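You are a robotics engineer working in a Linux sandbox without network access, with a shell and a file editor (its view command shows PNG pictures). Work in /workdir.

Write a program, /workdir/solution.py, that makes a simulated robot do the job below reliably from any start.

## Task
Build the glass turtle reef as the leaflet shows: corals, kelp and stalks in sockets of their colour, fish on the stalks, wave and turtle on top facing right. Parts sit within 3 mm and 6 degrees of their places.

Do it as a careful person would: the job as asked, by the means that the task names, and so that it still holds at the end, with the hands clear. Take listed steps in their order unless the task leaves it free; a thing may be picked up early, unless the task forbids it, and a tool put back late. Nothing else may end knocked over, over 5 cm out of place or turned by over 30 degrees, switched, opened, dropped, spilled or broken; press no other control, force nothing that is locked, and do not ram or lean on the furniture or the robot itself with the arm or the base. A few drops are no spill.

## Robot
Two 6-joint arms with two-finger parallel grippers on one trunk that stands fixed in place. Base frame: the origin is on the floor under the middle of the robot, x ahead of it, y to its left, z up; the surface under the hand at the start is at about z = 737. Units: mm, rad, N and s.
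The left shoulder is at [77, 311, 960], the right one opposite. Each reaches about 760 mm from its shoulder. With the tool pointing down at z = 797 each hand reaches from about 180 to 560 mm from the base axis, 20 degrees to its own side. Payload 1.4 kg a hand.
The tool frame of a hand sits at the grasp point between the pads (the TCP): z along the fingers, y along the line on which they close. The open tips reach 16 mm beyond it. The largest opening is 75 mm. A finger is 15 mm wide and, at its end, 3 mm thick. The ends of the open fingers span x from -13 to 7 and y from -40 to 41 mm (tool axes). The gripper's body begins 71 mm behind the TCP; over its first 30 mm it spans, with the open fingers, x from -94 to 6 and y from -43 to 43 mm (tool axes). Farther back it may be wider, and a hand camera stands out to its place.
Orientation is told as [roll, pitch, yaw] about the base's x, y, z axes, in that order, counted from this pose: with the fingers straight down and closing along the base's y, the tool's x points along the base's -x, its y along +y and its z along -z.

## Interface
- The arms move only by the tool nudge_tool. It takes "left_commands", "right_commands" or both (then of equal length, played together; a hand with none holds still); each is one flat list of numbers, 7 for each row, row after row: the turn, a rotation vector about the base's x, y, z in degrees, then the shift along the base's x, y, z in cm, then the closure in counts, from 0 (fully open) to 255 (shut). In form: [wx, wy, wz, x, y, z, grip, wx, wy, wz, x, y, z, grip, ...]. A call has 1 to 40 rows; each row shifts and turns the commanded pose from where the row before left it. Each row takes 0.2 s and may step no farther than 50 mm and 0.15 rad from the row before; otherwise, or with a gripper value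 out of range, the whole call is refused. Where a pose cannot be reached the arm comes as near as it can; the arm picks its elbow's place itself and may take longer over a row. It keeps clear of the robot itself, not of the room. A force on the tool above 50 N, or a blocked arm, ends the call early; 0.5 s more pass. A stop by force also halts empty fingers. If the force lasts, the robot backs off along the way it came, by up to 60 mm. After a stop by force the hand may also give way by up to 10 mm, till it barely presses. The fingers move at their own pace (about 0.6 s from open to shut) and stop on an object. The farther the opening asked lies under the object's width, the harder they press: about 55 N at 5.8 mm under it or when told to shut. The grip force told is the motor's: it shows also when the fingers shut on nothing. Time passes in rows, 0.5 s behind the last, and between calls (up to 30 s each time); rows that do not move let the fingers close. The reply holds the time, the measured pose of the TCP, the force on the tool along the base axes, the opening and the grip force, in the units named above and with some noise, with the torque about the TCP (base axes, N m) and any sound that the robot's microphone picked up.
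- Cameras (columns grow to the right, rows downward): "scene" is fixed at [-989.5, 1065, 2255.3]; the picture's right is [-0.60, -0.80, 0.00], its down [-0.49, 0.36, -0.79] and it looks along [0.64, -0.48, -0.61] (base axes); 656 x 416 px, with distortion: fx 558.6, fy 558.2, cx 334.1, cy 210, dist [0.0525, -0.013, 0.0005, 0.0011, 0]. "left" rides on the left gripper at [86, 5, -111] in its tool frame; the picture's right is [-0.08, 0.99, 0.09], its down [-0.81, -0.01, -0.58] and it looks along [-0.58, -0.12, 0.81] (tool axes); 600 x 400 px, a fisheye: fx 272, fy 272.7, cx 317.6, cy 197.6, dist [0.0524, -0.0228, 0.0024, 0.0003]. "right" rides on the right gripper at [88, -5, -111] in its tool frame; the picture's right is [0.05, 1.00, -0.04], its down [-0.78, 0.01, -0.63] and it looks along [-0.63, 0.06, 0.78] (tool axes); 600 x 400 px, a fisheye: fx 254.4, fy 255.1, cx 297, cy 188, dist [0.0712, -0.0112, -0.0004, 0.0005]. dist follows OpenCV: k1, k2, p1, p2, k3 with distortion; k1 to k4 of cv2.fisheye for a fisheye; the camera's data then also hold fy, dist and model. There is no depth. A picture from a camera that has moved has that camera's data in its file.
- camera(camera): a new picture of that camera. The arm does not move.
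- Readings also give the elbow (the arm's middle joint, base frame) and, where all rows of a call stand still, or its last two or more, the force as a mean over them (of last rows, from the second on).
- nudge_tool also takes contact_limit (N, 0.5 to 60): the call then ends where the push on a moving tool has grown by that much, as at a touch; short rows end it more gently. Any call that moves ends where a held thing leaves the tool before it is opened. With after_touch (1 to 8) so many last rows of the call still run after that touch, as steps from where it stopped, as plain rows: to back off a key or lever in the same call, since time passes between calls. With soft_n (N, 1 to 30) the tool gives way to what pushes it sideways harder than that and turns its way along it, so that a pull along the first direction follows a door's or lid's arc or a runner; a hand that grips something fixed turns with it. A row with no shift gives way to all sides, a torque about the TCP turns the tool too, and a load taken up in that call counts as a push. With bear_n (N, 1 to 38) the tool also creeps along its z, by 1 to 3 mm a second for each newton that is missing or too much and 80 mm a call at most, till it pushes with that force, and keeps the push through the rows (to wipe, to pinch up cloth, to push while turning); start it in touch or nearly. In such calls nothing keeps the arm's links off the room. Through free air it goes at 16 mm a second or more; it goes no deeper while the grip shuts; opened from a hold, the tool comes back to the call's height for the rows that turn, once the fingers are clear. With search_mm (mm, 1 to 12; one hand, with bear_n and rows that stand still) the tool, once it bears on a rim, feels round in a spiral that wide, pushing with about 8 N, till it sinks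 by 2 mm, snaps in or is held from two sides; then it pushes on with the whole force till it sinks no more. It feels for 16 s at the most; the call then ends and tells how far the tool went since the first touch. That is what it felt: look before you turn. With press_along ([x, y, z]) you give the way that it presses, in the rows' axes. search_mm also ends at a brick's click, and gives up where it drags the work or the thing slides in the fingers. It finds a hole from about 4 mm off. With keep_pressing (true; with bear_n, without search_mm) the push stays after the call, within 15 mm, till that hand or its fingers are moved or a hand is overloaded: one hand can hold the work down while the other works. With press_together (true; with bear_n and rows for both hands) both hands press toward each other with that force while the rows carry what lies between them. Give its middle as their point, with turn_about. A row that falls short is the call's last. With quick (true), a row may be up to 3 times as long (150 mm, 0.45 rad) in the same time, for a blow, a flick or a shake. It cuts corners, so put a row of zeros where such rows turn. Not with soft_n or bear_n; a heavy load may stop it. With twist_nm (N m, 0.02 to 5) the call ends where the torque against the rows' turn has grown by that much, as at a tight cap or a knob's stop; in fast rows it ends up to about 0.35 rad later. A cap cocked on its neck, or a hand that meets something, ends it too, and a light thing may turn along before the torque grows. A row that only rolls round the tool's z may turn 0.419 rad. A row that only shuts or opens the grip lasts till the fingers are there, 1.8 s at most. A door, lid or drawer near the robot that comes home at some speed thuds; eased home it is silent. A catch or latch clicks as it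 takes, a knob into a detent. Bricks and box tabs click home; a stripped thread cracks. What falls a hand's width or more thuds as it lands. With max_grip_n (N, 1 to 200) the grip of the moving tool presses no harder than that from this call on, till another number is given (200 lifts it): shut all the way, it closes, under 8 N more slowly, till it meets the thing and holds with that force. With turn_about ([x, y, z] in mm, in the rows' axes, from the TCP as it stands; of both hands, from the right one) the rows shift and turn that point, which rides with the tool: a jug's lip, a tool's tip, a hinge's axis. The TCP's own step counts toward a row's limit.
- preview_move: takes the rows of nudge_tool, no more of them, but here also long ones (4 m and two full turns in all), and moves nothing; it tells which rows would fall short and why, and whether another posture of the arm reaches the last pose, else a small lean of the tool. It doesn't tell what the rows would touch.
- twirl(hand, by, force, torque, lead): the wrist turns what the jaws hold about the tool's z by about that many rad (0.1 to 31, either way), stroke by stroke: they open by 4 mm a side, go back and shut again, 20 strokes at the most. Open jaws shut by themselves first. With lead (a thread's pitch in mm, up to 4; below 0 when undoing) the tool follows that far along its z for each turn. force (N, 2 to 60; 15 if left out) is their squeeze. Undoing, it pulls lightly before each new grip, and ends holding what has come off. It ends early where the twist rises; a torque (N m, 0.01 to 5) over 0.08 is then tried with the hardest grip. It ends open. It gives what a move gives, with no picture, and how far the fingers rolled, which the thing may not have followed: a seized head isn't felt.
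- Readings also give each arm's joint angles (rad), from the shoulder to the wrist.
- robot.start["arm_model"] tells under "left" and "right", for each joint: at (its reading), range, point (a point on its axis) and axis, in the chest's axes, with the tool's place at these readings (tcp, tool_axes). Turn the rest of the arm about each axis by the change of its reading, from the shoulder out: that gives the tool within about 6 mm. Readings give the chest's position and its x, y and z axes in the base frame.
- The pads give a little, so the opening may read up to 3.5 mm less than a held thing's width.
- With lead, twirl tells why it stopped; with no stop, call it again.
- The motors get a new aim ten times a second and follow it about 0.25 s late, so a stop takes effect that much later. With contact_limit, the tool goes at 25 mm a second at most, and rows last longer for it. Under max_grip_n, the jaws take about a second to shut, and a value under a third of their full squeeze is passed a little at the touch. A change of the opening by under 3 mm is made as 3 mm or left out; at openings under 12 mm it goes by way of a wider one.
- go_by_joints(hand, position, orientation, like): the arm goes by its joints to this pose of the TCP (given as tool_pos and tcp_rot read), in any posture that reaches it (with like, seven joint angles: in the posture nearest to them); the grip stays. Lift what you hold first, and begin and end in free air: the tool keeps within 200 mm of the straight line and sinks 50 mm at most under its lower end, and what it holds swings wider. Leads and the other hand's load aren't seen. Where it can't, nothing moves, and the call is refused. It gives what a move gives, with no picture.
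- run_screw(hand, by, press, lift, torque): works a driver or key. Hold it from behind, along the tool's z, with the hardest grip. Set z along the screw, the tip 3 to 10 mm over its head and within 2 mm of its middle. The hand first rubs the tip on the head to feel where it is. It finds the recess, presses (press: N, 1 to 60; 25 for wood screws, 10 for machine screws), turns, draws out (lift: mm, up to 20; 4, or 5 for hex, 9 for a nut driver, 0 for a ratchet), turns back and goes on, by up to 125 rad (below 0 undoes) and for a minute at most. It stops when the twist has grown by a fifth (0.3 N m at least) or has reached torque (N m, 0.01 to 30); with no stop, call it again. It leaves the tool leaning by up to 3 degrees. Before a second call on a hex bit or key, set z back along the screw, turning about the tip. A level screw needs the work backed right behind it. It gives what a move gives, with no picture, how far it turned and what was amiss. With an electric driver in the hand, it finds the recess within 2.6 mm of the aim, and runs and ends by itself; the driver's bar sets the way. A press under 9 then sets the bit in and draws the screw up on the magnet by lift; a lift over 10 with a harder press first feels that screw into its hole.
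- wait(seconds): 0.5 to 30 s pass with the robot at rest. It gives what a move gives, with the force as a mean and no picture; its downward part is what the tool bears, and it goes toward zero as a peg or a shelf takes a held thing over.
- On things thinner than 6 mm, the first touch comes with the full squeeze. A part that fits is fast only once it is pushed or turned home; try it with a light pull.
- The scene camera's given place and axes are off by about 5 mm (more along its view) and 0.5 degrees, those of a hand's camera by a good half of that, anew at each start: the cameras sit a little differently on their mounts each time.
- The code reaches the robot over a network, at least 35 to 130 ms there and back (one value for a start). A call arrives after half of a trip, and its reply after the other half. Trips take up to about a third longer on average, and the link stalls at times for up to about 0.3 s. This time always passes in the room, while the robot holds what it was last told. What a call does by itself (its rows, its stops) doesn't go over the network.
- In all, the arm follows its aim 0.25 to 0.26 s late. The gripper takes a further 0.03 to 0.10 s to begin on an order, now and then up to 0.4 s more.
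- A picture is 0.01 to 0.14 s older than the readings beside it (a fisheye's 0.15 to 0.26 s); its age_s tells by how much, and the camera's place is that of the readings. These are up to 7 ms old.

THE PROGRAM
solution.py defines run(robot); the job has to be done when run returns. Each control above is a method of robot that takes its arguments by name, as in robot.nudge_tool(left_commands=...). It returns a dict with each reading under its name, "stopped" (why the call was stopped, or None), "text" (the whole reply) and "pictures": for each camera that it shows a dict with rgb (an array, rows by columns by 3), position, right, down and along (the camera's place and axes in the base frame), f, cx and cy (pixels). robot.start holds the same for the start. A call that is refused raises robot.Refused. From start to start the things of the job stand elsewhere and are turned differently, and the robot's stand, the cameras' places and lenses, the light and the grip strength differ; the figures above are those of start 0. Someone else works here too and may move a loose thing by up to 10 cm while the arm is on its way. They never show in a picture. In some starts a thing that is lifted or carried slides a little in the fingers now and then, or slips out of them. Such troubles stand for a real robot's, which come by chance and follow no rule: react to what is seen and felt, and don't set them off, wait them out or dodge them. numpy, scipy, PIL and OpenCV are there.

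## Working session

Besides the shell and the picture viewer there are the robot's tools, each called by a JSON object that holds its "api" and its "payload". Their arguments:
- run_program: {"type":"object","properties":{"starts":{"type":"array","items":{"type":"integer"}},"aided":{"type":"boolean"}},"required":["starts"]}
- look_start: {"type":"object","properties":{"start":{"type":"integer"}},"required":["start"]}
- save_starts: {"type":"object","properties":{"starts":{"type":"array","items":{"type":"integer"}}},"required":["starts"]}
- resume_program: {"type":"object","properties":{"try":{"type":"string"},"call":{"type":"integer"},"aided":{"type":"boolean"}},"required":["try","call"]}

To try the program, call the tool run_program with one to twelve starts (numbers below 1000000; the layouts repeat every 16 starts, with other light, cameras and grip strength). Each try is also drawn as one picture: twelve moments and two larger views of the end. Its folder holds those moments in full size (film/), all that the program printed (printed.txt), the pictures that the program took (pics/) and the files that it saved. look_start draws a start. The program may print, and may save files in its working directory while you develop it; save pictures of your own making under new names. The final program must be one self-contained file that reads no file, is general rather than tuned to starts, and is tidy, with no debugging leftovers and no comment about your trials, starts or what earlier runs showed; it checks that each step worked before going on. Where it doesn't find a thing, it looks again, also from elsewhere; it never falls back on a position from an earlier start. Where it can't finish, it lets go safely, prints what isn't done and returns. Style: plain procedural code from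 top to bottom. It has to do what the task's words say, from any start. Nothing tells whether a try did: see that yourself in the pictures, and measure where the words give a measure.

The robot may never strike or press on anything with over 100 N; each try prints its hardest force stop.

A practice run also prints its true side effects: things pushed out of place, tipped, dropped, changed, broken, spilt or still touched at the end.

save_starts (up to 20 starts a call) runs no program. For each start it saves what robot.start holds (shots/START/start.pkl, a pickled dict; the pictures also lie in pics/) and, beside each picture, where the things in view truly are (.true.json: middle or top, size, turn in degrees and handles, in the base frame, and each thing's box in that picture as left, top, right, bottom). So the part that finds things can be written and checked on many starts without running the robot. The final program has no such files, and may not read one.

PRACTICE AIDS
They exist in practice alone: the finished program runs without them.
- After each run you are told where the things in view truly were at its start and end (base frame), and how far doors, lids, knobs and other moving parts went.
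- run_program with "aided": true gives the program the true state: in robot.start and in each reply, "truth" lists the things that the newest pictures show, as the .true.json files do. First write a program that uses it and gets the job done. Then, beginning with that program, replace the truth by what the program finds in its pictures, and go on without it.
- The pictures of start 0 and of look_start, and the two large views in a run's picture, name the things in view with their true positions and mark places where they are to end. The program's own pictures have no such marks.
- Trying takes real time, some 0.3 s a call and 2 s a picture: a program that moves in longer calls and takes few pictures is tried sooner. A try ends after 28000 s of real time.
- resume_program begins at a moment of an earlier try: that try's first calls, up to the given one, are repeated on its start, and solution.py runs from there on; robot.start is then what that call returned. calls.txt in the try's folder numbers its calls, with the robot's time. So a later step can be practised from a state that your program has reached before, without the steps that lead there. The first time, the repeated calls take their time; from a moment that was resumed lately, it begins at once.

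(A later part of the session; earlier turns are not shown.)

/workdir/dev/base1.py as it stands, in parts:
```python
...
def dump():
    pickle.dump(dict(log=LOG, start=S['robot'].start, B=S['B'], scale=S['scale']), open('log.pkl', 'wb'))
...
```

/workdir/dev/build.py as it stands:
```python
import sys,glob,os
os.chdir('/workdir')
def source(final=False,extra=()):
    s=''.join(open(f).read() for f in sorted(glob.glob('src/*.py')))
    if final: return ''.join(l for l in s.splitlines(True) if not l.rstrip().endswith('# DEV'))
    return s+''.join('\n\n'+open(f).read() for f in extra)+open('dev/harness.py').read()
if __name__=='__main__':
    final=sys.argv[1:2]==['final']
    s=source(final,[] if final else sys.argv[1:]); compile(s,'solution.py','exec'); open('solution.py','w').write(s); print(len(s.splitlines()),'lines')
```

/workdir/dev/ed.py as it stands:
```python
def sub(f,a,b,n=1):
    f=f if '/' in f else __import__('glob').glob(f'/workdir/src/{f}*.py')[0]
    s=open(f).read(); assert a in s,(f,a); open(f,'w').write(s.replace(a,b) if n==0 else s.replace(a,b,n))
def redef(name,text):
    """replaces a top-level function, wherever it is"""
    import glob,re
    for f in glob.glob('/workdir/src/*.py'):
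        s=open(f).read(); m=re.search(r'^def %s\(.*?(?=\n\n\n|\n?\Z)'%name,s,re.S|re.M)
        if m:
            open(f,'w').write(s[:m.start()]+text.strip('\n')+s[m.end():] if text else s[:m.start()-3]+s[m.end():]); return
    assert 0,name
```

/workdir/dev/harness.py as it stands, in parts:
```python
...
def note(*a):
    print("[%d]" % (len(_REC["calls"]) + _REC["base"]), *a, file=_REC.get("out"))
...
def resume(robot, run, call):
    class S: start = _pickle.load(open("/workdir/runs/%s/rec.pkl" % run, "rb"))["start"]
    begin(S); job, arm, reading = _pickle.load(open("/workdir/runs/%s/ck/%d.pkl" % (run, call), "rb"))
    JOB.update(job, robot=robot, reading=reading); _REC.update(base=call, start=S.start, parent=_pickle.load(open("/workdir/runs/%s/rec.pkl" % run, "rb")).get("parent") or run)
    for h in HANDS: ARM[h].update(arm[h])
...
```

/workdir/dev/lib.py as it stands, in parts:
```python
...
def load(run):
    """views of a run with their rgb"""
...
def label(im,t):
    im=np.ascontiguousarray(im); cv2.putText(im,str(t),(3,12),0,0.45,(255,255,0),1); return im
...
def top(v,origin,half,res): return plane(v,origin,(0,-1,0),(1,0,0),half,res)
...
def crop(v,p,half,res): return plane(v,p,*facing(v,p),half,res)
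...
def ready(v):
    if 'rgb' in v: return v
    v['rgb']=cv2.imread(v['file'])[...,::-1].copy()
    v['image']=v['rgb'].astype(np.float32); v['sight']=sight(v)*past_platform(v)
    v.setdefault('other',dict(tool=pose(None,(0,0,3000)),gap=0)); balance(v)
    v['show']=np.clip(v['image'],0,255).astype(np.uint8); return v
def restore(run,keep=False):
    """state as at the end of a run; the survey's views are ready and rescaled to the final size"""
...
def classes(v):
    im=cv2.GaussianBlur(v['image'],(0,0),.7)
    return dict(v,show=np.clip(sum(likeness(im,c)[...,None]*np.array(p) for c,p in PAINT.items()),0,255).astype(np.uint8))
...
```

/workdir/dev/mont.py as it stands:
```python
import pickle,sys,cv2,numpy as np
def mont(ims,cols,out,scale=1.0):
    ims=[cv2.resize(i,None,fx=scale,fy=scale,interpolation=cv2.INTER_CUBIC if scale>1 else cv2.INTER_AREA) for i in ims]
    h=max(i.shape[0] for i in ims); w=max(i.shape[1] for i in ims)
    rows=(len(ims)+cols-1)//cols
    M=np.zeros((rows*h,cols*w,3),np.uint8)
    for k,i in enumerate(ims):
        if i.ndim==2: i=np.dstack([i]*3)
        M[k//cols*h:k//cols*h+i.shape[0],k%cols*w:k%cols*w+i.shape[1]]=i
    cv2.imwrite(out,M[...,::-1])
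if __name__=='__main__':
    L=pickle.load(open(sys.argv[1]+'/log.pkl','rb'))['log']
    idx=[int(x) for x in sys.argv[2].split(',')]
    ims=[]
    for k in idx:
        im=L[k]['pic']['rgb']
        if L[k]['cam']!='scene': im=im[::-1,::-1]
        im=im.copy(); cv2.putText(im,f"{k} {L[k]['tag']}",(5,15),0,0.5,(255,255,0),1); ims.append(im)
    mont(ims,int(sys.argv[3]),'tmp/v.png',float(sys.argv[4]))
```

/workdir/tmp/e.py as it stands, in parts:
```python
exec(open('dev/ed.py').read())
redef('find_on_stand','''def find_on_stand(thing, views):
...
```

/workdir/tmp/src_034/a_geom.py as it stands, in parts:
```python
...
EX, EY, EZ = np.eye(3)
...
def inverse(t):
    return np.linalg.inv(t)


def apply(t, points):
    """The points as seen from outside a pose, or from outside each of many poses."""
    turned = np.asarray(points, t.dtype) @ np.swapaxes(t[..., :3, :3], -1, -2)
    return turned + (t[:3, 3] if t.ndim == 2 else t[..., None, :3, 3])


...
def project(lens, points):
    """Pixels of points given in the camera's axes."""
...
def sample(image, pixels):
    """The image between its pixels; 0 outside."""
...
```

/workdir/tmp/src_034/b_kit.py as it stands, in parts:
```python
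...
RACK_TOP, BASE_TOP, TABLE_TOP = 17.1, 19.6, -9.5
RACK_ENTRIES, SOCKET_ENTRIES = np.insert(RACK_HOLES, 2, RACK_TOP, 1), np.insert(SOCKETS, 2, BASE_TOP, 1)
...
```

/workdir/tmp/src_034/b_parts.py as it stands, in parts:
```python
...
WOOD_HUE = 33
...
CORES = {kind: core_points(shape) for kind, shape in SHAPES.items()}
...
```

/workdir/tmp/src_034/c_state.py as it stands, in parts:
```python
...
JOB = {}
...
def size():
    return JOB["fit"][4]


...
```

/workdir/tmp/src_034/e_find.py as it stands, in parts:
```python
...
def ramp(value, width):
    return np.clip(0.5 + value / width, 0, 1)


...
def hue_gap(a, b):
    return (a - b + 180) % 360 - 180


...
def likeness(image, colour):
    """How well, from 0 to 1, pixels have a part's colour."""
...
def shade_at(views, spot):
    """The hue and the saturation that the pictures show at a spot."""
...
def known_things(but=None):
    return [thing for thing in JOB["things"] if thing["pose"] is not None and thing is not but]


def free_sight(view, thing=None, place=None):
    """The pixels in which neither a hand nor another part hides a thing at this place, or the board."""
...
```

```bash
cd /workdir; sed -i "s/        elif e=='DROPPED': ch='D'/&\n        elif e=='ROCK': ch='R'/" dev/st; dev/st runs/034_*; dev/nt 034_start198 | head -70
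```

```text
034_start188 0anem@0:SSTrrrH5rH1 . . . . . . . 8spon@391:TrrrH1 9spon@429:TrH1 . . . . . 15fish@663:TrH1TH1THTHR 16fish@823:TH2R 17fish@899:TH1THTHTHR 18wave@1069:THH1 .  real 2963 s cpu 177 s
034_start189 0anem@0:(X)x4SSTrH1 . . . . 5stag@215:TrH1 . . 8spon@320:T(r)x4H1 . . . . . . . 16fish@626:TH1R . 18wave@747:STHHTrrrH1 .  real 2094 s cpu 162 s
034_start190 0anem@0:SSSTH1 . 2brai@94:TH1cr . . 5stag@207:TrH1 . . 8spon@312:T(r)x5H1 . . . 12stal@453:SrTH1 . 14kelp@535:TrH1 . . 17fish@650:TH1R 18wave@717:STHTHTH1 19turt@815:TrH1  real 2200 s cpu 173 s
034_start191 0anem@0:ST(r)x4H1 . 2brai@99:TrH1 . 4stag@172:TrrH1 . 6stag@250:TrrH1 . 8spon@319:TrrH1 . . 11stal@424:TH2 12stal@468:cTH1 . . 15fish@584:TH1TH1THR . 17fish@761:TH1XR 18wave@833:STHHTH3H2 .  real 2516 s cpu 191 s
034_start192 0anem@0:SSSTH1 1anem@65:TrrH1 2brai@97:TrH1 3brai@134:TrH1 . . . . 8spon@306:T(r)x4H1 . . . . . 14kelp@540:TrH1 15fish@579:TH1TH1TH 16fish@685:TH1THR . 18wave@832:rrSTHTH1 .  real 2307 s cpu 173 s
034_start193 0anem@0:SSSTrH1 1anem@65:TrH1 2brai@94:TrrH5(r)x6H1 3brai@189:TH2 . . 6stag@307:TrrrH1 . . 9spon@407:TrrrH1 . . . . . 15fish@648:TrH2R 16fish@736:TH2 17fish@789:TH1X 18wave@831:STHTH1 19turt@901:TrrH1  real 2505 s cpu 190 s
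034_start194 0anem@0:SSTrrH1 1anem@69:TrH1 2brai@106:TrrrH1 3brai@142:TrrH1 4stag@177:T(r)x8H1 5stag@209:TrrH1 . . 8spon@314:TrrH1 9spon@352:TrrHIrSSTH1 . 11stal@482:TrrH1 12stal@523:TH3 13kelp@589:THH2 14kelp@645:TrH1 15fish@679:TH1R . . 18wave@849:STXrrrH1 19turt@899:TrH1  real 2484 s cpu 225 s
034_start195 0anem@0:SSTrH1 1anem@67:T(r)x6H1 2brai@102:TrH2 . 4stag@178:TrrH1 . 6stag@252:TH3 . 8spon@341:T(r)x5H1 9spon@376:TrH1 . 11stal@446:TrH1 . . . . . . 18wave@729:STHTrH1 .  real 2232 s cpu 182 s
034_start196 0anem@0:SSSTrH1 . 2brai@100:rTH1 . 4stag@165:TrrH1 . 6stag@238:T(r)x6H1 . . . . . . 13kelp@496:TrrH1 . . 16fish@614:TrrrH1 17fish@660:IITISTH1R 18wave@791:STHTH1 19turt@859:TrH1  real 2198 s cpu 222 s
034_start198 0anem@0:SSTH1 1anem@69:TrH1 2brai@104:ScTHH1 3brai@187:ccSSTH5HH5HHrHXSIrSI=FAIL 3brai@450:(IS)x4=FAIL 3brai@488:ISISIIS=FAIL 3brai@525:IISISIS=FAIL 3brai@564:(IS)x4=FAIL 3brai@600:ISIISIS=FAIL  real 1537 s cpu 189 s
034_start199 0anem@0:SSTH1 . . 3brai@128:TrH1 4stag@164:TrH1 . . 7spon@268:T(r)x6H1 8spon@304:TrH1 9spon@345:TrH1 . . 12stal@459:rTH1 . . 15fish@567:TH1R . . 18wave@718:(r)x16SrTrHrrH1 .  real 2173 s cpu 226 s
[32] hues {'red': (6, 0.58), 'orange': (16, 0.61), 'yellow': (41, 0.63), 'green': (100, 0.52), 'teal': (158, 0.35), 'purple': (294, 0.42), 'pink': (-7
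[32] peg anemone 11 0.86
[32] peg anemone 12 0.78
[32] peg brain 17 -0.21
[32] peg brain 10 -0.23
[32] peg staghorn 14 0.80
[32] peg staghorn 0 0.69
[32] peg staghorn 15 0.58
[32] peg sponge 3 0.86
[32] peg sponge 9 0.75
[32] peg sponge 7 0.50
[32] peg stalk 6 0.63
[32] peg stalk 2 0.53
[32] peg stalk 1 -1.31
[32] peg kelp 5 0.80
[32] peg kelp 4 0.76
[32] home turtle 0.91 [-143.35  -69.53    6.91]
[32] search wave [-229.1   119.6    14.73] share 0.74 [-279.51   71.16   -1.7 ] up [0.74 0.65 0.15] x [-0.62  0.76 -0.2 ]
[32] home fish 0.84 [-134.03  245.92    7.56]
[32] home fish 0.86 [-134.18  176.18    7.87]
[32] home fish 0.90 [-133.99 -185.73    7.84]
[32] search stalk [   9.48 -142.44   57.86] share 0.68 [   9.51 -143.37    0.47] up [-0.01  0.01  1.  ] x [ 0.9  -0.43  0.01]
[32] PLAN 0 anemone 0.0 [  64.82 -260.27    4.42] ['right', 19.796, None, '']
[35] CONFIRM anemone 1 share 0.79 [0. 0. 0. 0. 0. 0.]
[39] TAKE anemone right gap 19.7 of 19.8 lean 0 [ 0.   -0.   30.38]
[41] PLAN 0 anemone 0.0 [  64.95 -261.33   32.91] [None, None, True, array([-47.29, -48.37,   6.87])]
[49] HELD anemone 2 share 0.86 sd 0.8 [-2.05 -1.01  0.01  0.88 -0.89 -0.33]
[64] TAP anemone 0 [-0.22  0.09  1.55] [ -0.28   0.95 -12.02] [-0.6, -1.5, 4.1]
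[69] CONFIRM anemone 2 share 0.89 [0. 0. 0. 0. 0. 0.]
[69] STEP 0 True
[69] PLAN 1 anemone 0.0 [  0.   260.27   4.42] ['left', 19.796, None, '']
[72] CONFIRM anemone 1 share 0.89 [0. 0. 0. 0. 0. 0.]
[76] TAKE anemone left gap 19.7 of 19.8 lean 0 [ 0.    0.   30.38]
[78] PLAN 1 anemone 0.0 [ -0.49 259.89  33.28] [None, None, True, array([-47.57,  47.79,   6.88])]
[86] HELD anemone 2 share 0.83 sd 1.0 [-0.14 -0.9   0.24  0.27 -0.41  1.49]
[99] TAP anemone 0 [-0.09 -0.38  0.68] [ -0.59  -0.9  -13.91] [-0.5, -0.6, 9.3]
[104] CONFIRM anemone 2 share 0.74 [0. 0. 0. 0. 0. 0.]
[104] STEP 1 True
[104] PLAN 2 brain 0.7 [ 64.82 260.27   4.42] ['left', 21.756, None, '']
[107] CONFIRM brain 1 share 0.28 [0. 0. 0. 0. 0. 0.]
[110] CONFIRM brain 2 share 0.26 [0. 0. 0. 0. 0. 0.]
[110] FAILED brain left
[124] peg brain 0 0.00
[124] search brain [ 61.83 261.62  32.04] share 0.48 [ 65.08 260.2    5.88] up [-0.    0.01  1.  ] x [-0.4   0.91 -0.01]
[124] PLAN 2 brain 0.7 [  0.   211.16   4.42] ['left', 21.756, None, '']
[129] CONFIRM brain 1 share 0.04 [0. 0. 0. 0. 0. 0.]
[132] CONFIRM brain 2 share 0.36 [0. 0. 0. 0. 0. 0.]
[139] TAKE brain left gap 20.7 of 21.8 lean 15 [ 0.    0.   26.46]
[141] PLAN 2 brain 0.4 [ -0.11 211.31  33.19] [None, None, True, array([-55.3 , -16.88,   6.89])]
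[149] held brain 2 share 0.23 sd 3.0 [ 0.68  0.13  0.2  -0.57  2.69 -3.21]
[150] PREVIEW right hand would fall short: row 16, 17 (row 16: the arm would meet the other arm; short by 10.0 mm and 0.052 rad; another posture of th
[153] HELD brain 3 share 0.25 sd 2.3 [-0.21  0.07  0.36 -0.57  2.23 -3.2 ]
[153] FAILED brain left
[153] PLAN 2 brain 2.4 [-55.79 -16.53  30.13] [None, None, True, array([-55.3 , -16.88,   6.89])]
[162] held brain 2 share 0.31 sd 2.1 [-1.09 -2.13  0.08  0.11  1.42 -3.86]
[165] HELD brain 3 share 0.40 sd 1.2 [-1.67 -2.32 -0.02  0.26  0.93 -3.94]
[182] TAP brain 0 [ 1.26 -1.46  5.53] [ -0.43   0.08 -16.18] [1.5, -2.3, 7.1]
[187] CONFIRM brain 2 share 0.51 [0. 0. 0. 0. 0. 0.]
[187] STEP 2 True
[187] PLAN 3 brain 0.7 [ 64.79 260.16   4.42] ['left', 21.756, None, '']
[196] CONFIRM brain 3 share 0.50 [0. 0. 0. 0. 0. 0.]
[196] PLAN 3 brain 0.7 [ 64.81 260.21   4.42] ['left', 21.756, None, '']
[199] CONFIRM brain 1 share -0.04 [0. 0. 0. 0. 0. 0.]
[202] CONFIRM brain 2 share 0.10 [0. 0. 0. 0. 0. 0.]
[202] FAILED brain left
[216] peg brain 0 0.00
[216] search brain [ 64.94 259.26  35.86] share 0.47 [ 83.56 268.3   14.72] up [-0.68 -0.29  0.67] x [-0.73  0.32 -0.61]
[216] PLAN 3 brain 2.4 [ 83.56 268.3   14.72] ['left', 21.756, None, '']
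[226] CONFIRM brain 3 share 0.41 [ 0.01  0.35 -0.94  0.29 -0.27 -0.44]
[226] search brain [ 63.21 259.6   35.6 ] share 0.45 [ 56.02 285.55  31.36] up [ 0.35 -0.94  0.04] x [ 0.66  0.22 -0.72]
```

```bash
cd /workdir && dev/fn likeness ramp learn_colours balance presence find_pegs; grep -h hues runs/034_*/notes.txt | cut -c1-190; cat > tmp/a.py <<'E'
exec(open('dev/lib.py').read())
R=restore('runs/034_start198',True); V=R['views']; ims=[]
for c,p in ((10,(64.8,260,30)),(13,(64.8,260,30)),(107,(64.8,260,30)),(110,(64.8,260,30)),(129,(0,211,30)),(132,(0,211,30))):
    v=ready(min(V,key=lambda v:abs(v['call']-c)))
    ims+=[label(crop(dict(v,show=v['rgb']),p,50,2),v['call']),crop(v,p,50,2),crop(classes(v),p,50,2)]
    im=crop(v,p,6,2).reshape(-1,1,3); hsv=cv2.cvtColor(im.astype(np.float32)/255,cv2.COLOR_RGB2HSV)[:,0]
    w=cv2.cvtColor(top(v,(33,238,17),8,2).reshape(-1,1,3).astype(np.float32)/255,cv2.COLOR_RGB2HSV)[:,0]
    print(c,np.percentile(hsv,[20,50,80],axis=0).T.round(2).tolist(),np.median(w,0))
mont(ims,6,'tmp/m.png')
E
python3 tmp/a.py
```

```text
def likeness(image, colour):
    """How well, from 0 to 1, pixels have a part's colour."""
    hue, saturation, value = np.moveaxis(cv2.cvtColor(image, cv2.COLOR_RGB2HSV), -1, 0)
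    if colour == "white":
        return ramp(0.33 - saturation, 0.06) * ramp(value - 55, 20)
    if colour == "glass":
        return ramp(blueness(image) - 0.065, 0.07) * ramp(42 - abs(hue - 212), 12)
    middle, usual, half, least = JOB["hues"][colour]
    unlike_wood = abs(hue_gap(hue, WOOD_HUE)) + 60 * np.maximum(saturation - 0.65, 0)
    margin = np.minimum(half, unlike_wood) - abs(hue_gap(hue, middle))
    return ramp(margin, 4) * ramp(saturation - least * usual, 0.15) * ramp(saturation * value - 18, 12)

def ramp(value, width):
    return np.clip(0.5 + value / width, 0, 1)

def learn_colours(views):
    """The warm colours lie close to the wood's and differ from kit to kit: takes them from the parts themselves."""
    for colour, spots in (("pink", RACK_ENTRIES + 5 * EZ), ("orange", RACK_ENTRIES + 4 * EZ),
                          ("yellow", RACK_ENTRIES + 15 * EZ), ("red", FISH_STANDS + 15 * EZ)):
        seen = np.array([shade_at(views, spot) for spot in spots])
        gain = (np.minimum(np.linalg.norm((seen - (WOOD_HUE, 0.52)) / (3, 0.1), axis=1), 3)
                - np.linalg.norm((seen - HUES[colour][:2]) / (HUES[colour][2] / 2, 0.15), axis=1))
        if gain.max() > 0:
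            JOB["hues"][colour] = (*seen[(gain > 0) & (gain >= np.sort(gain)[-2])].mean(0), *HUES[colour][2:])
    note("hues", {colour: (round(h), round(s, 2)) for colour, (h, s, _, _) in JOB["hues"].items()})  # DEV

def balance(view):
    """Takes the light's strength and the camera's colour cast out of a picture, by the surfaces that it has shown."""
    history, free, light = ARM[view["hand"]]["colours"], free_sight(view), [1.0]
    for name, xs, ys, z in (("mat", range(-175, -85, 12), range(0, 281, 16), 0),
                            ("sand", range(-20, 31, 5), (50, 60, 70), BASE_TOP),
                            ("wood", (-45, -33, -21, 21, 33, 45), range(160, 275, 12), RACK_TOP)):
        spots = np.array([(x, y * side, z) for x in xs for y in ys for side in (-1, 1)]) * size()
        pixels = project(view, apply(inverse(view["camera"]), spots))
        pixels = pixels[sample(free, pixels) > 0.99]
        if len(pixels) > 25 and view["located"]:
            history[name].append(np.median(sample(view["image"], pixels), 0) + 0.1)
            light.append(history[name][-1].sum() / np.median(history[name], 0).sum())
    seen = {}
    for name in history:
        colours = np.array(history[name] or [COLOURS[name]])
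        seen[name] = np.median(colours / colours[:, 1:2], 0) * np.median(colours[:, 1])
    gain = np.divide(COLOURS["mat"], seen["mat"])
    gain *= np.sqrt(sum(COLOURS["sand"]) / (gain @ seen["sand"])) / np.clip(np.median(light), 0.7, 1.4)
    red, green, blue = gain * seen["wood"]
    tint = WOOD_HUE / 60 - (green - blue) / max(red - blue, 20)
    view["image"] = np.maximum(view["image"] @ np.float32(gain[:, None] * [[1, tint, 0], [0, 1, 0], [0, -tint, 1]]), 0)

def presence(thing, views, poses):
    """For each pose, how well the pictures show the thing's colour in its place: 1 at best, 0 if they can't tell."""
    points = apply(poses, CORES[thing["kind"]] * size())
    frees = [free_sight(view, thing, poses[0]) for view in views]
    maps = [evidence(view, colour_of(thing), free, 1.0) for view, free in zip(views, frees)]
    bare = points[..., 2] > height_at(fixed_heights(), points) + 1
    return (support(views, maps, points) * bare).mean(1) / ((support(views, frees, points) * bare).mean(1) + 0.1)

def find_pegs(views):
    """Tells which peg stands in which hole of the racks."""
    pegs = [thing for thing in JOB["things"] if thing["kind"] in PEGS and thing["pose"] is None]
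    if not pegs:
        return
    frees, scores = [free_sight(view) for view in views], {}
    for peg in pegs:
        if peg["kind"] not in scores:
            points = apply(rack_poses(peg["kind"]), CORES[peg["kind"]] * size())
            points = points[:, points[0, :, 2] > RACK_TOP * size() + 1]
            maps = [evidence(view, colour_of(peg), free, 0.5) for view, free in zip(views, frees)]
            scores[peg["kind"]] = support(views, maps, points).mean(1) / (support(views, frees, points).mean(1) + 0.3)
    empty = [all(np.linalg.norm(thing["pose"][:2, 3] - hole * size()) > 8 for thing in known_things()) for hole in RACK_HOLES]
    gains = np.array([np.maximum(scores[peg["kind"]] + (0.3 if peg["spot"] is None else -0.2), 0) * empty for peg in pegs])
    for k, hole in zip(*linear_sum_assignment(gains, maximize=True)):
        note("peg", pegs[k]["kind"], hole, "%.2f" % scores[pegs[k]["kind"]][hole])  # DEV
        if gains[k, hole] > 0:
            pegs[k]["pose"] = rack_poses(pegs[k]["kind"])[hole]

[33] hues {'red': (10, 0.72), 'orange': (20, 0.69), 'yellow': (42, 0.71), 'green': (100, 0.52), 'teal': (158, 0.35), 'purple': (294, 0.42), 'pink': (-18, 0.48)}
[48] hues {'red': (5, 0.58), 'orange': (22, 0.63), 'yellow': (46, 0.73), 'green': (100, 0.52), 'teal': (158, 0.35), 'purple': (294, 0.42), 'pink': (-14, 0.42)}
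[32] hues {'red': (6, 0.67), 'orange': (20, 0.71), 'yellow': (48, 0.64), 'green': (100, 0.52), 'teal': (158, 0.35), 'purple': (294, 0.42), 'pink': (-6, 0.47)}
[33] hues {'red': (12, 0.73), 'orange': (20, 0.71), 'yellow': (42, 0.73), 'green': (100, 0.52), 'teal': (158, 0.35), 'purple': (294, 0.42), 'pink': (-12, 0.49)}
[33] hues {'red': (11, 0.61), 'orange': (22, 0.69), 'yellow': (47, 0.65), 'green': (100, 0.52), 'teal': (158, 0.35), 'purple': (294, 0.42), 'pink': (1, 0.42)}
[32] hues {'red': (1, 0.62), 'orange': (17, 0.71), 'yellow': (40, 0.76), 'green': (100, 0.52), 'teal': (158, 0.35), 'purple': (294, 0.42), 'pink': (-12, 0.49)}
[36] hues {'red': (10, 0.64), 'orange': (24, 0.69), 'yellow': (45, 0.69), 'green': (100, 0.52), 'teal': (158, 0.35), 'purple': (294, 0.42), 'pink': (-11, 0.45)}
[33] hues {'red': (9, 0.61), 'orange': (27, 0.72), 'yellow': (51, 0.72), 'green': (100, 0.52), 'teal': (158, 0.35), 'purple': (294, 0.42), 'pink': (-10, 0.44)}
[35] hues {'red': (11, 0.74), 'orange': (24, 0.8), 'yellow': (44, 0.86), 'green': (100, 0.52), 'teal': (158, 0.35), 'purple': (294, 0.42), 'pink': (-8, 0.48)}
[32] hues {'red': (6, 0.58), 'orange': (16, 0.61), 'yellow': (41, 0.63), 'green': (100, 0.52), 'teal': (158, 0.35), 'purple': (294, 0.42), 'pink': (-7, 0.42)}
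[34] hues {'red': (14, 0.62), 'orange': (24, 0.75), 'yellow': (44, 0.82), 'green': (100, 0.52), 'teal': (158, 0.35), 'purple': (294, 0.42), 'pink': (-8, 0.43)}
10 [[34.91, 37.97, 45.88], [0.57, 0.72, 0.75], [0.59, 0.69, 0.71]] [29.07  0.54  0.71]
13 [[27.27, 31.58, 37.5], [0.64, 0.72, 0.75], [0.46, 0.61, 0.74]] [36.99  0.53  0.65]
107 [[33.0, 34.32, 35.36], [0.67, 0.74, 0.77], [0.53, 0.56, 0.61]] [28.16  0.55  0.7 ]
110 [[32.05, 36.43, 38.18], [0.64, 0.68, 0.72], [0.49, 0.58, 0.64]] [32.08  0.56  0.71]
129 [[29.03, 30.86, 32.73], [0.66, 0.7, 0.74], [0.36, 0.41, 0.47]] [25.31  0.64  0.38]
132 [[35.0, 37.33, 39.23], [0.69, 0.72, 0.75], [0.46, 0.54, 0.59]] [31.97  0.62  0.51]
```

View /workdir/tmp/m.png

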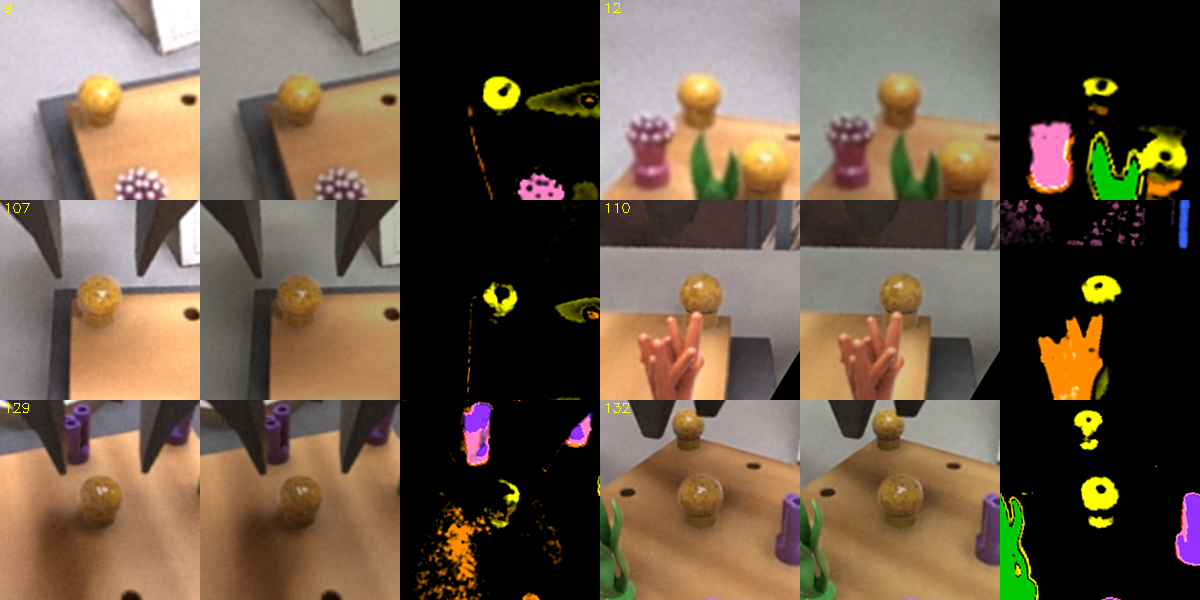

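```bash
cd /workdir && dev/fn shade_at find_rim slide_rim outline | head -120; grep -n "likeness(" src/*.py
```

```text
def shade_at(views, spot):
    """The hue and the saturation that the pictures show at a spot."""
    shades = [np.float32([COLOURS["wood"]])]
    for view in views:
        pixels = project(view, apply(inverse(view["camera"]), spot * size() + 2.5 * BALL))
        shades.append(sample(view["image"], pixels)[sample(view["sight"], pixels) > 0])
    hue, saturation, _ = cv2.cvtColor(np.vstack(shades)[None], cv2.COLOR_RGB2HSV)[0].T
    return np.median(hue_gap(hue, 0)), np.median(saturation)

def find_rim(view, thing, place, free, reach):
    """The rim points that show, each with the pixel where its edge is seen, and the weight of all in sight."""
    rows, odds = rim_odds(view, thing, place, free, reach)
    expected = np.isfinite(odds[:, 2 * reach])
    odds = np.nan_to_num(odds)
    score = odds * np.exp(-np.linspace(-1, 1, odds.shape[1]) ** 2)
    offset = 0.5 * peak(odds, score.argmax(1)) - reach
    seen = project(view, apply(inverse(view["camera"]) @ place, rows[:, :3])) + rows[:, 3:5] * offset[:, None]
    return np.c_[rows, seen][expected & (score.max(1) > 1)], rows[expected, 5].sum()

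def slide_rim(thing, place, views, frees, guess, doubt, reach):
    """Of many poses round this one, that in which the most of the rim lies on edges."""
    gains, slopes = [], []
    for view, free in zip(views, frees):
        rows, odds = rim_odds(view, thing, place, free, reach)
        points, chance = apply(place, rows[:, :3]), np.nan_to_num(odds)
        chance = ndimage.maximum_filter1d(chance / (chance.max(1, keepdims=True) + 1), 3, axis=1)
        gain = ndimage.gaussian_filter1d(np.where(np.isnan(odds), 0, chance - 0.15), 1 + reach / 12, axis=1)
        gains.append(np.pad(gain, ((0, 0), (1, 1))) * rows[:, 5:])
        slope = edge_misses(view, view["camera"], points, 0, rows[:, 3:5])[1]
        slopes.append(np.c_[np.cross(points - place[:3, 3], slope), slope])
    gains, slopes, hold = np.vstack(gains), np.vstack(slopes), np.linalg.inv(doubt)
    random, middle, scatter = np.random.default_rng(0), np.zeros(6), doubt * (reach / 10) ** 2
    for count in (4000, 1000, 500, 500):
        steps = np.r_[random.multivariate_normal(middle, scatter, count, method="cholesky"), np.zeros((1, 6))]
        cells = np.clip(2 * (steps @ slopes.T + reach) + 1.5, 0, 4 * reach + 2).astype(int)
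        off = steps + difference(place, guess)
        costs = 1.5 * np.sqrt((off @ hold * off).sum(1)) - gains[np.arange(len(gains)), cells].sum(1)
        best = steps[np.argsort(costs)[:30]]
        middle, scatter = best[0], np.cov(best.T) + 0.05 * scatter
    return nudged(place, middle)

def outline(view, thing, place):
    """Points of a thing that lie on its rim in this picture, with the rim's normals and the points' weights."""
    local, rows = inverse(view["camera"]) @ place, []
    for piece in SHAPES[thing["kind"]]:
        pixels = project(view, apply(local, piece["hull"] * size())).astype(np.float32)
        ring = cv2.convexHull(pixels, returnPoints=False)[:, 0]
        ring = np.r_[ring, ring[0]]
        sides = np.diff(pixels[ring], axis=0)
        way = np.r_[0, np.linalg.norm(sides, axis=1).cumsum()]
        spots = np.arange(0.7, way[-1], 2.0)
        points = np.column_stack([np.interp(spots, way, c) for c in piece["hull"][ring].T * size()])
        normals = unit(sides)[np.searchsorted(way, spots) - 1, ::-1] * (1, -1)
        rows.append(np.c_[points, normals, np.full(len(spots), piece["weight"])])
    rows = np.vstack(rows)
    body = paint(np.zeros(view["sight"].shape, np.float32), view, hulls_of(thing, local))
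    rim = sample(body, project(view, apply(local, rows[:, :3])) + 2 * rows[:, 3:5]) < 0.3
    return rows[rim & (rows[:, 5] > 0)]

src/e_find.py:44:def likeness(image, colour):
src/e_find.py:153:        inside = likeness(profile, colour)
src/e_find.py:241:    seen = likeness(image, colour)
```

```bash
cd /workdir && dev/fn rim_odds; cat > dev/t_yel.py <<'E'
# collects brain and wood pixels of the first views of runs
exec(open('dev/lib.py').read())
for run in sys.argv[1:]:
    try: R=restore(run,True)
    except Exception as e: continue
    V=R['views']; T=[v['things'] for v in V if sum(t['pose'] is not None for t in v['things'])>=19]
    if not T: continue
    out=[]
    for i,v in enumerate(V[:34]):
        if not v['located']: continue
        ready(v); JOB['things']=T[0] if i<12 or sum(t['pose'] is not None for t in v['things'])<19 else v['things']
        B=[np.zeros((0,3))]
        for t in known_things():
            if t['kind']=='brain' and not t['hand'] and abs(t['pose'][1,3])>140:
                px=project(v,apply(inverse(v['camera'])@t['pose'],CORES['brain'][CORES['brain'][:,2]>14]*size())); f=sample(free_sight(v,t,t['pose']),px)>.99
                if np.linalg.norm(v['camera'][:3,3]-t['pose'][:3,3])<450: B.append(sample(cv2.GaussianBlur(v['image'],(0,0),.7),px)[f])
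        sp=np.array([(x,y*s,RACK_TOP) for x in (-50,-41,-33,-25,-16,16,25,33,41,50) for y in range(158,275,6) for s in (-1,1)])*size()
        sp=sp[np.linalg.norm(sp-v['camera'][:3,3],axis=1)<450]
        px=project(v,apply(inverse(v['camera']),sp)) if len(sp) else None
        W=sample(cv2.GaussianBlur(v['image'],(0,0),.7),px)[sample(cv2.erode(free_sight(v),np.ones((7,7))),px)>.99] if len(sp) else np.zeros((0,3))
        out.append((i,v['hand'],np.vstack(B),W))
    pickle.dump((JOB['hues'],out),open('tmp/yel_%s.pkl'%run.split('start')[1],'wb'))
E
ls -d runs/034_* runs/027_* runs/026_* | OMP_NUM_THREADS=1 xargs -n 18 -P 2 python3 dev/t_yel.py; cat > tmp/a.py <<'E'
import pickle,glob,numpy as np,cv2,sys
sys.path.insert(0,'dev'); from mont import mont
ims=[]
for f in sorted(glob.glob('tmp/yel_*.pkl')):
    H,out=pickle.load(open(f,'rb')); im=np.zeros((160,180,3),np.uint8)
    hs=lambda X:cv2.cvtColor(np.float32(X)[None],cv2.COLOR_RGB2HSV)[0]
    B,W=[hs(np.vstack([o[k] for o in out])) for k in (2,3)]
    for X,c in ((W,2),(B,0)):
        h=np.histogram2d(1-X[:,1],X[:,0],(80,90),((0,.8),(15,60)))[0]; h=cv2.resize(np.sqrt(h/np.percentile(h[h>0],97)).clip(0,1),(180,160))
        im[...,c]=h*255
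        if c: im[...,1]=h*255
    cv2.putText(im,f[8:-4],(2,12),0,.45,(255,255,0)); im[70,::4]=255; im[::4,72]=255; im[0]=im[:,0]=90
    ims.append((np.median(B[:,0]),im))
mont([i for _,i in sorted(ims,key=lambda x:x[0])],7,'tmp/m.png')
E
python3 tmp/a.py
```

```text
def rim_odds(view, thing, place, free, reach):
    """The points on a thing's rim in a picture, and the odds along their normals."""
    parts = [(outline(view, thing, place), colour_of(thing))]
    if thing["kind"] == "wave":
        parts.append((creases(view, place), "white"))
    rows = np.vstack([rows for rows, _ in parts])
    odds = np.vstack([edge_odds(view, rows, colour, place, free, reach) for rows, colour in parts])
    points = apply(place, rows[:, :3])
    bare = points[:, 2] > height_at(fixed_heights(), points) - 2
    return rows[bare], odds[bare]
```

View /workdir/tmp/m.png

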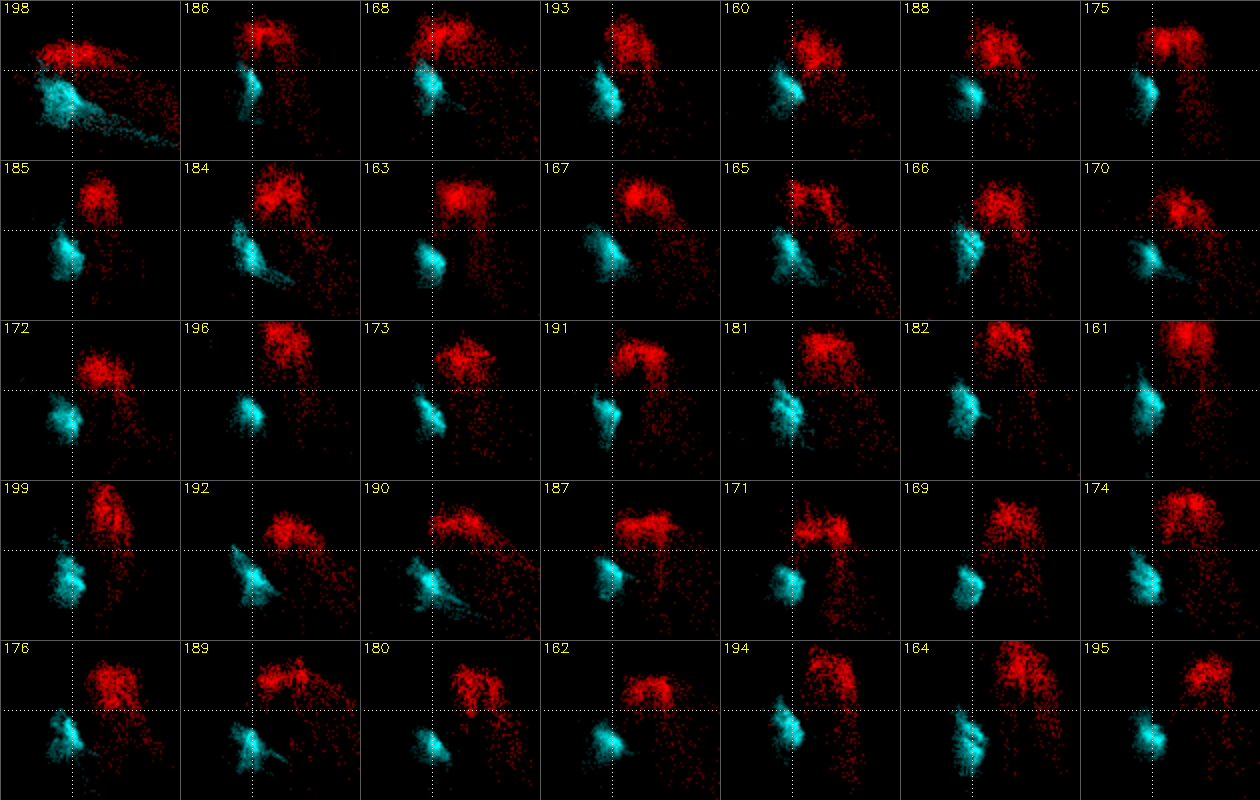

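```bash
cd /workdir && dev/fn edge_odds begin | head -70; cat > tmp/a.py <<'E'
exec(open('dev/lib.py').read())
rows=[]
for f in sorted(glob.glob('tmp/yel_*.pkl')):
    H,out=pickle.load(open(f,'rb')); JOB['hues']=H
    B,W=[np.float32(np.vstack([o[k] for o in out]))[None] for k in (2,3)]
    ws=np.median(cv2.cvtColor(np.float32(np.vstack([o[3] for o in out[:12]]))[None],cv2.COLOR_RGB2HSV)[0,:,1])
    def new(X,k,t):
        h,s,v=cv2.cvtColor(X,cv2.COLOR_RGB2HSV)[0].T; m,u,half,least=H['yellow']
        margin=np.minimum(h-(H['orange'][0]+m)/2+1,m+half-h)
        return ramp(margin,4)*ramp(s+k*(h-33)-ws-t,.08)*ramp(s-least*u,.15)*ramp(s*v-18,12)
    r=[likeness(B,'yellow').mean(),likeness(W,'yellow').mean()]
    for k,t in ((.012,.11),(.016,.12),(.02,.13)): r+=[new(B,k,t).mean(),new(W,k,t).mean()]
    rows.append(r)
    if r[0]<.72: print(f[8:-4],'%.2f'%ws,np.array(r)*100)
rows=np.array(rows)*100; print(rows.mean(0),rows.min(0),rows.max(0),sep='\n')
E
python3 tmp/a.py; cat dev/t_find.py; cat dev/t_held.py
```

```text
def edge_odds(view, rows, colour, place, free, reach):
    """Along the normal of each rim point, in half pixels: the odds that the rim lies there, or nan where it is hidden."""
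    pixels, normals = project(view, apply(inverse(view["camera"]) @ place, rows[:, :3])), rows[:, 3:5]
    grid = pixels[:, None] + normals[:, None] * np.arange(-reach - 2, reach + 2.01, 0.5)[:, None]
    if not len(rows):
        return np.zeros((0, 4 * reach + 1))
    profile = sum(sample(view["image"], grid + normals[:, None, ::-1] * (k, -k)) for k in (-1, 0, 1)) / 3
    slope = np.linalg.norm(profile[:, 2:-6] - profile[:, 6:-2], axis=2)
    if colour == "glass":
        tint = ndimage.uniform_filter1d(np.tanh((blueness(profile) - 0.05) / 0.1), 5, axis=1)
        sharp = slope / (slope + 0.15 * ndimage.uniform_filter1d(profile.mean(2) + 12, 13, axis=1)[:, 4:-4])
        odds = np.exp(5.5 * sharp + 0.7 * tint[:, :-8] - 2.2 * tint[:, 7:-1] - 5.2)
    else:
        inside = likeness(profile, colour)
        deeper = ndimage.maximum_filter1d(inside, 5, axis=1)
        odds = slope / 4 * ((inside[:, :-8] + inside[:, 8:] if colour == "white" else deeper[:, :-8] - inside[:, 8:]) > 0.3)
    visible = sample(free, grid) > 0.99
    summit = ndimage.maximum_filter1d(slope >= ndimage.maximum_filter1d(slope, 3, axis=1, mode="constant", cval=1e9), 3, axis=1)
    return np.where(visible[:, :-8] & visible[:, 8:], odds * summit, np.nan)

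def begin(robot):
    usual = np.r_[470.0, 0.0, 755.0, 0.0, 1.0, np.zeros(36)]
    JOB.update(robot=robot, reading=robot.start, fit=usual.copy(), usual=usual, sightings=[],
               failures=[], hues=dict(HUES), random=np.random.default_rng(0),
               things=[dict(kind=kind, pose=None, hand=None, spot=None, goal=None, vague=False, misses=0)
                       for kind, _ in leaflet()],
               spread=np.r_[300.0, 300.0, 20.0, 1.0, 0.04, ARM_SPREAD, ARM_SPREAD])
    for hand in HANDS:
        now, lens = read_pose(hand), robot.start["pictures"][hand]
        pixels = np.indices(lens["rgb"].shape[:2])[::-1].transpose(1, 2, 0)
        ARM[hand] = dict(command=now, grip=0, slack=np.zeros(6), held=None, last=None, colours=dict(mat=[], sand=[], wood=[]),
                         seat=inverse(now) @ camera_pose(lens), lens=lens, rays=rays(lens, pixels))

190 0.47 [71.47  0.   83.25  0.24 83.3   0.15 83.32  0.09]
198 0.46 [43.34  2.24 80.35  2.88 79.63  1.37 77.67  0.93]
[87.31  0.09 91.39  0.52 91.48  0.26 91.42  0.15]
[43.34  0.   80.35  0.   79.63  0.   77.67  0.  ]
[95.09  2.24 95.39  5.49 95.54  3.09 95.59  2.1 ]
exec(open('dev/lib.py').read())
import time
LOG=[]
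def note(*a): LOG.append(a)
def survey(run):
    R=restore('runs/'+run); JOB['things']=[dict(kind=kind, pose=None, hand=None, spot=None, goal=None,vague=False) for kind, _ in leaflet()]
    return [v for v in R['views'][:12 if run>'015' else 14] if v['located']]
if __name__=='__main__':
  for run in sys.argv[1:]:
    V=survey(run); LOG.clear(); t0=time.time(); learn_colours(V); find_things(V); T,s=truth(int(run.split('start')[1])); out=[]
    for k,p,_ in T:
        d=min([np.linalg.norm((np.vstack(hulls_of(t)).max(0)+np.vstack(hulls_of(t)).min(0))/2-p) for t in known_things() if t['kind']==k]+[999])
        if d>4: out.append('%s%s off %.0f'%(k,p.round().astype(int),d))
    sc={}
    for a in LOG:
        if a[0]=='peg' and float(a[3])>-.3: sc[a[1][:4]]=min(sc.get(a[1][:4],9),float(a[3]))
    H=JOB['hues']
    print(run[-2:],'%.0fs'%(time.time()-t0),[round(H[c][0]) for c in('pink','red','orange','yellow')],*sc.values(),'|',*['%s:%s'%(a[1][:4],a[3][6:]) for a in LOG if a[0]=='search'],'|',[t['kind'] for t in JOB['things'] if t['pose'] is None] or '',*out,flush=True)
exec(open('dev/lib.py').read())
import collections
SP=[0.04,0.08,0.05,2,0.6,2]; SHOW=0; STEPS_=((0,0,0,4,0,0),(0,0,0,0,0,4),(0,.15,0,0,0,0))
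exec(os.environ.get('P',''))
res=collections.defaultdict(list); rnd=np.random.default_rng(1); ims=[]
for f in sorted(glob.glob('tmp/hset/*.pkl')):
    for c in pickle.load(open(f,'rb')):
        t=c['t']
        if sys.argv[1:] and t['kind'] not in sys.argv[1:]: continue
        JOB.update(things=c['things'],fit=c['fit'],hues=c['hues']); vs=c['vs']
        for v in vs: v['rgb']=v['image']; v['image']=v['image'].astype(np.float32)/.8
        pad=vs[0]['tool']@pose(None,PAD); e=[]; p0=t['pose']
        for step in ((0,)*6,)+STEPS_:
            g=pad@nudged(np.eye(4),np.array(step)*rnd.choice([-1.,1]))@inverse(pad)@(q0 if any(step) else p0); t['pose']=g
            q,cov,sh=fit_thing(t,g,vs,doubt_about(g,pad,SP)); e.append(np.linalg.norm((q-q0)[:3,3]*(1,1,.5))*2 if any(step) else np.linalg.norm((q-c['true'])[:2,3]))
            if not any(step): q0=q; first=(sh,np.sqrt(np.linalg.eigvalsh(cov[3:5,3:5])[1]),(q-c['true'])[2,3],np.linalg.norm((c['old']-c['true'])[:2,3]),np.linalg.norm((p0-c['true'])[:2,3]))
            if SHOW and len(e)==SHOW and e[-1]>2 and len(ims)<20: ims+=[label(overlay(v,[dict(t,pose=q)],middle_of(t),h,125/h)[:250,:250],'%s %d %s'%(c['run'][-2:],v['call'],(q-c['true'])[:3,3].round(1))) for v in vs for h in [75 if t['kind']=='wave' else 35]]
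        res[t['kind']].append((*first,*e))
print(os.environ.get('P',''))
res['all']=sum(res.values(),[])
for k,r in res.items():
    r=np.array(r)
    if k=='all' or not os.environ.get('Q'): print(k[:4],len(r),'share %.2f/%.2f sd %.2f/%.2f dz %.1f+-%.1f | xy old %.2f prior %.2f new %.2f'%(r[:,0].min(),np.median(r[:,0]),np.median(r[:,1]),r[:,1].max(),r[:,2].mean(),r[:,2].std(),*r[:,3:6].mean(0)),'wrong',(r[:,5:]>2).sum(0))
if ims: mont(ims,4,'tmp/m.png')
```

```bash
cd /workdir && python3 - <<'E'
exec(open('dev/ed.py').read())
sub('e_','''    unlike_wood = abs(hue_gap(hue, WOOD_HUE)) + 60 * np.maximum(saturation - 0.65, 0)
    margin = np.minimum(half, unlike_wood) - abs(hue_gap(hue, middle))
''','''    if colour == "yellow":
        unlike_wood = hue - WOOD_HUE + 55 * (saturation - JOB["wood_saturation"]) - 7
        margin = np.min([unlike_wood, hue + 1 - (JOB["hues"]["orange"][0] + middle) / 2, middle + half - hue], 0)
    else:
        unlike_wood = abs(hue_gap(hue, WOOD_HUE)) + 60 * np.maximum(saturation - 0.65, 0)
        margin = np.minimum(half, unlike_wood) - abs(hue_gap(hue, middle))
''')
sub('e_','''    for colour, spots in (("pink", RACK''','''    JOB["wood_saturation"] = float(np.median([shade_at(views, spot + 33 * EX)[1] for spot in RACK_ENTRIES[:12]]))
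    for colour, spots in (("pink", RACK''')
sub('e_','''note("hues", {''','''note("hues", "%.2f" % JOB["wood_saturation"], {''')
E
sed -i 's/    JOB.update(job, robot=robot, reading=reading);/    JOB["wood_saturation"] = 0.5; JOB.update(job, robot=robot, reading=reading);/' dev/harness.py
sed -i "s/print(run\[-2:\],/print(run[-3:],'%.2f'%JOB['wood_saturation'],/" dev/t_find.py
(cat dev/surveys; ls runs | grep -E "^(026|027|034)_") | tr ' ' '\n' | sort -u | grep -v 197 > tmp/sv; wc -l tmp/sv; cat tmp/sv | OMP_NUM_THREADS=1 timeout 570 xargs -n 10 -P 2 python3 dev/t_find.py > tmp/find.txt; awk '{ if ($8<0.5 || $9<0.35 || /off|\[.[a-z]/) print }' tmp/find.txt | cut -c1-170; wc -l tmp/find.txt
```

```text
55 tmp/sv
t27 0.44 14s [-4, 9, 26, 49] 0.58 0.33 0.52 0.5 0.63 0.65 | wave:0.47 fish:0.72 stal:0.84 | 
t20 0.60 14s [-6, 10, 24, 46] 0.42 0.76 0.9 0.61 0.0 0.74 | wave:0.55 fish:0.79 stal:0.77 | 
170 0.50 15s [-11, 13, 22, 45] 0.37 0.64 0.84 0.63 0.8 0.79 | wave:0.64 stal:0.84 | 
186 0.57 20s [-14, 5, 16, 39] 0.44 0.75 0.85 0.69 0.82 0.75 | wave:0.60 stal:0.84 | 
55 tmp/find.txt
```

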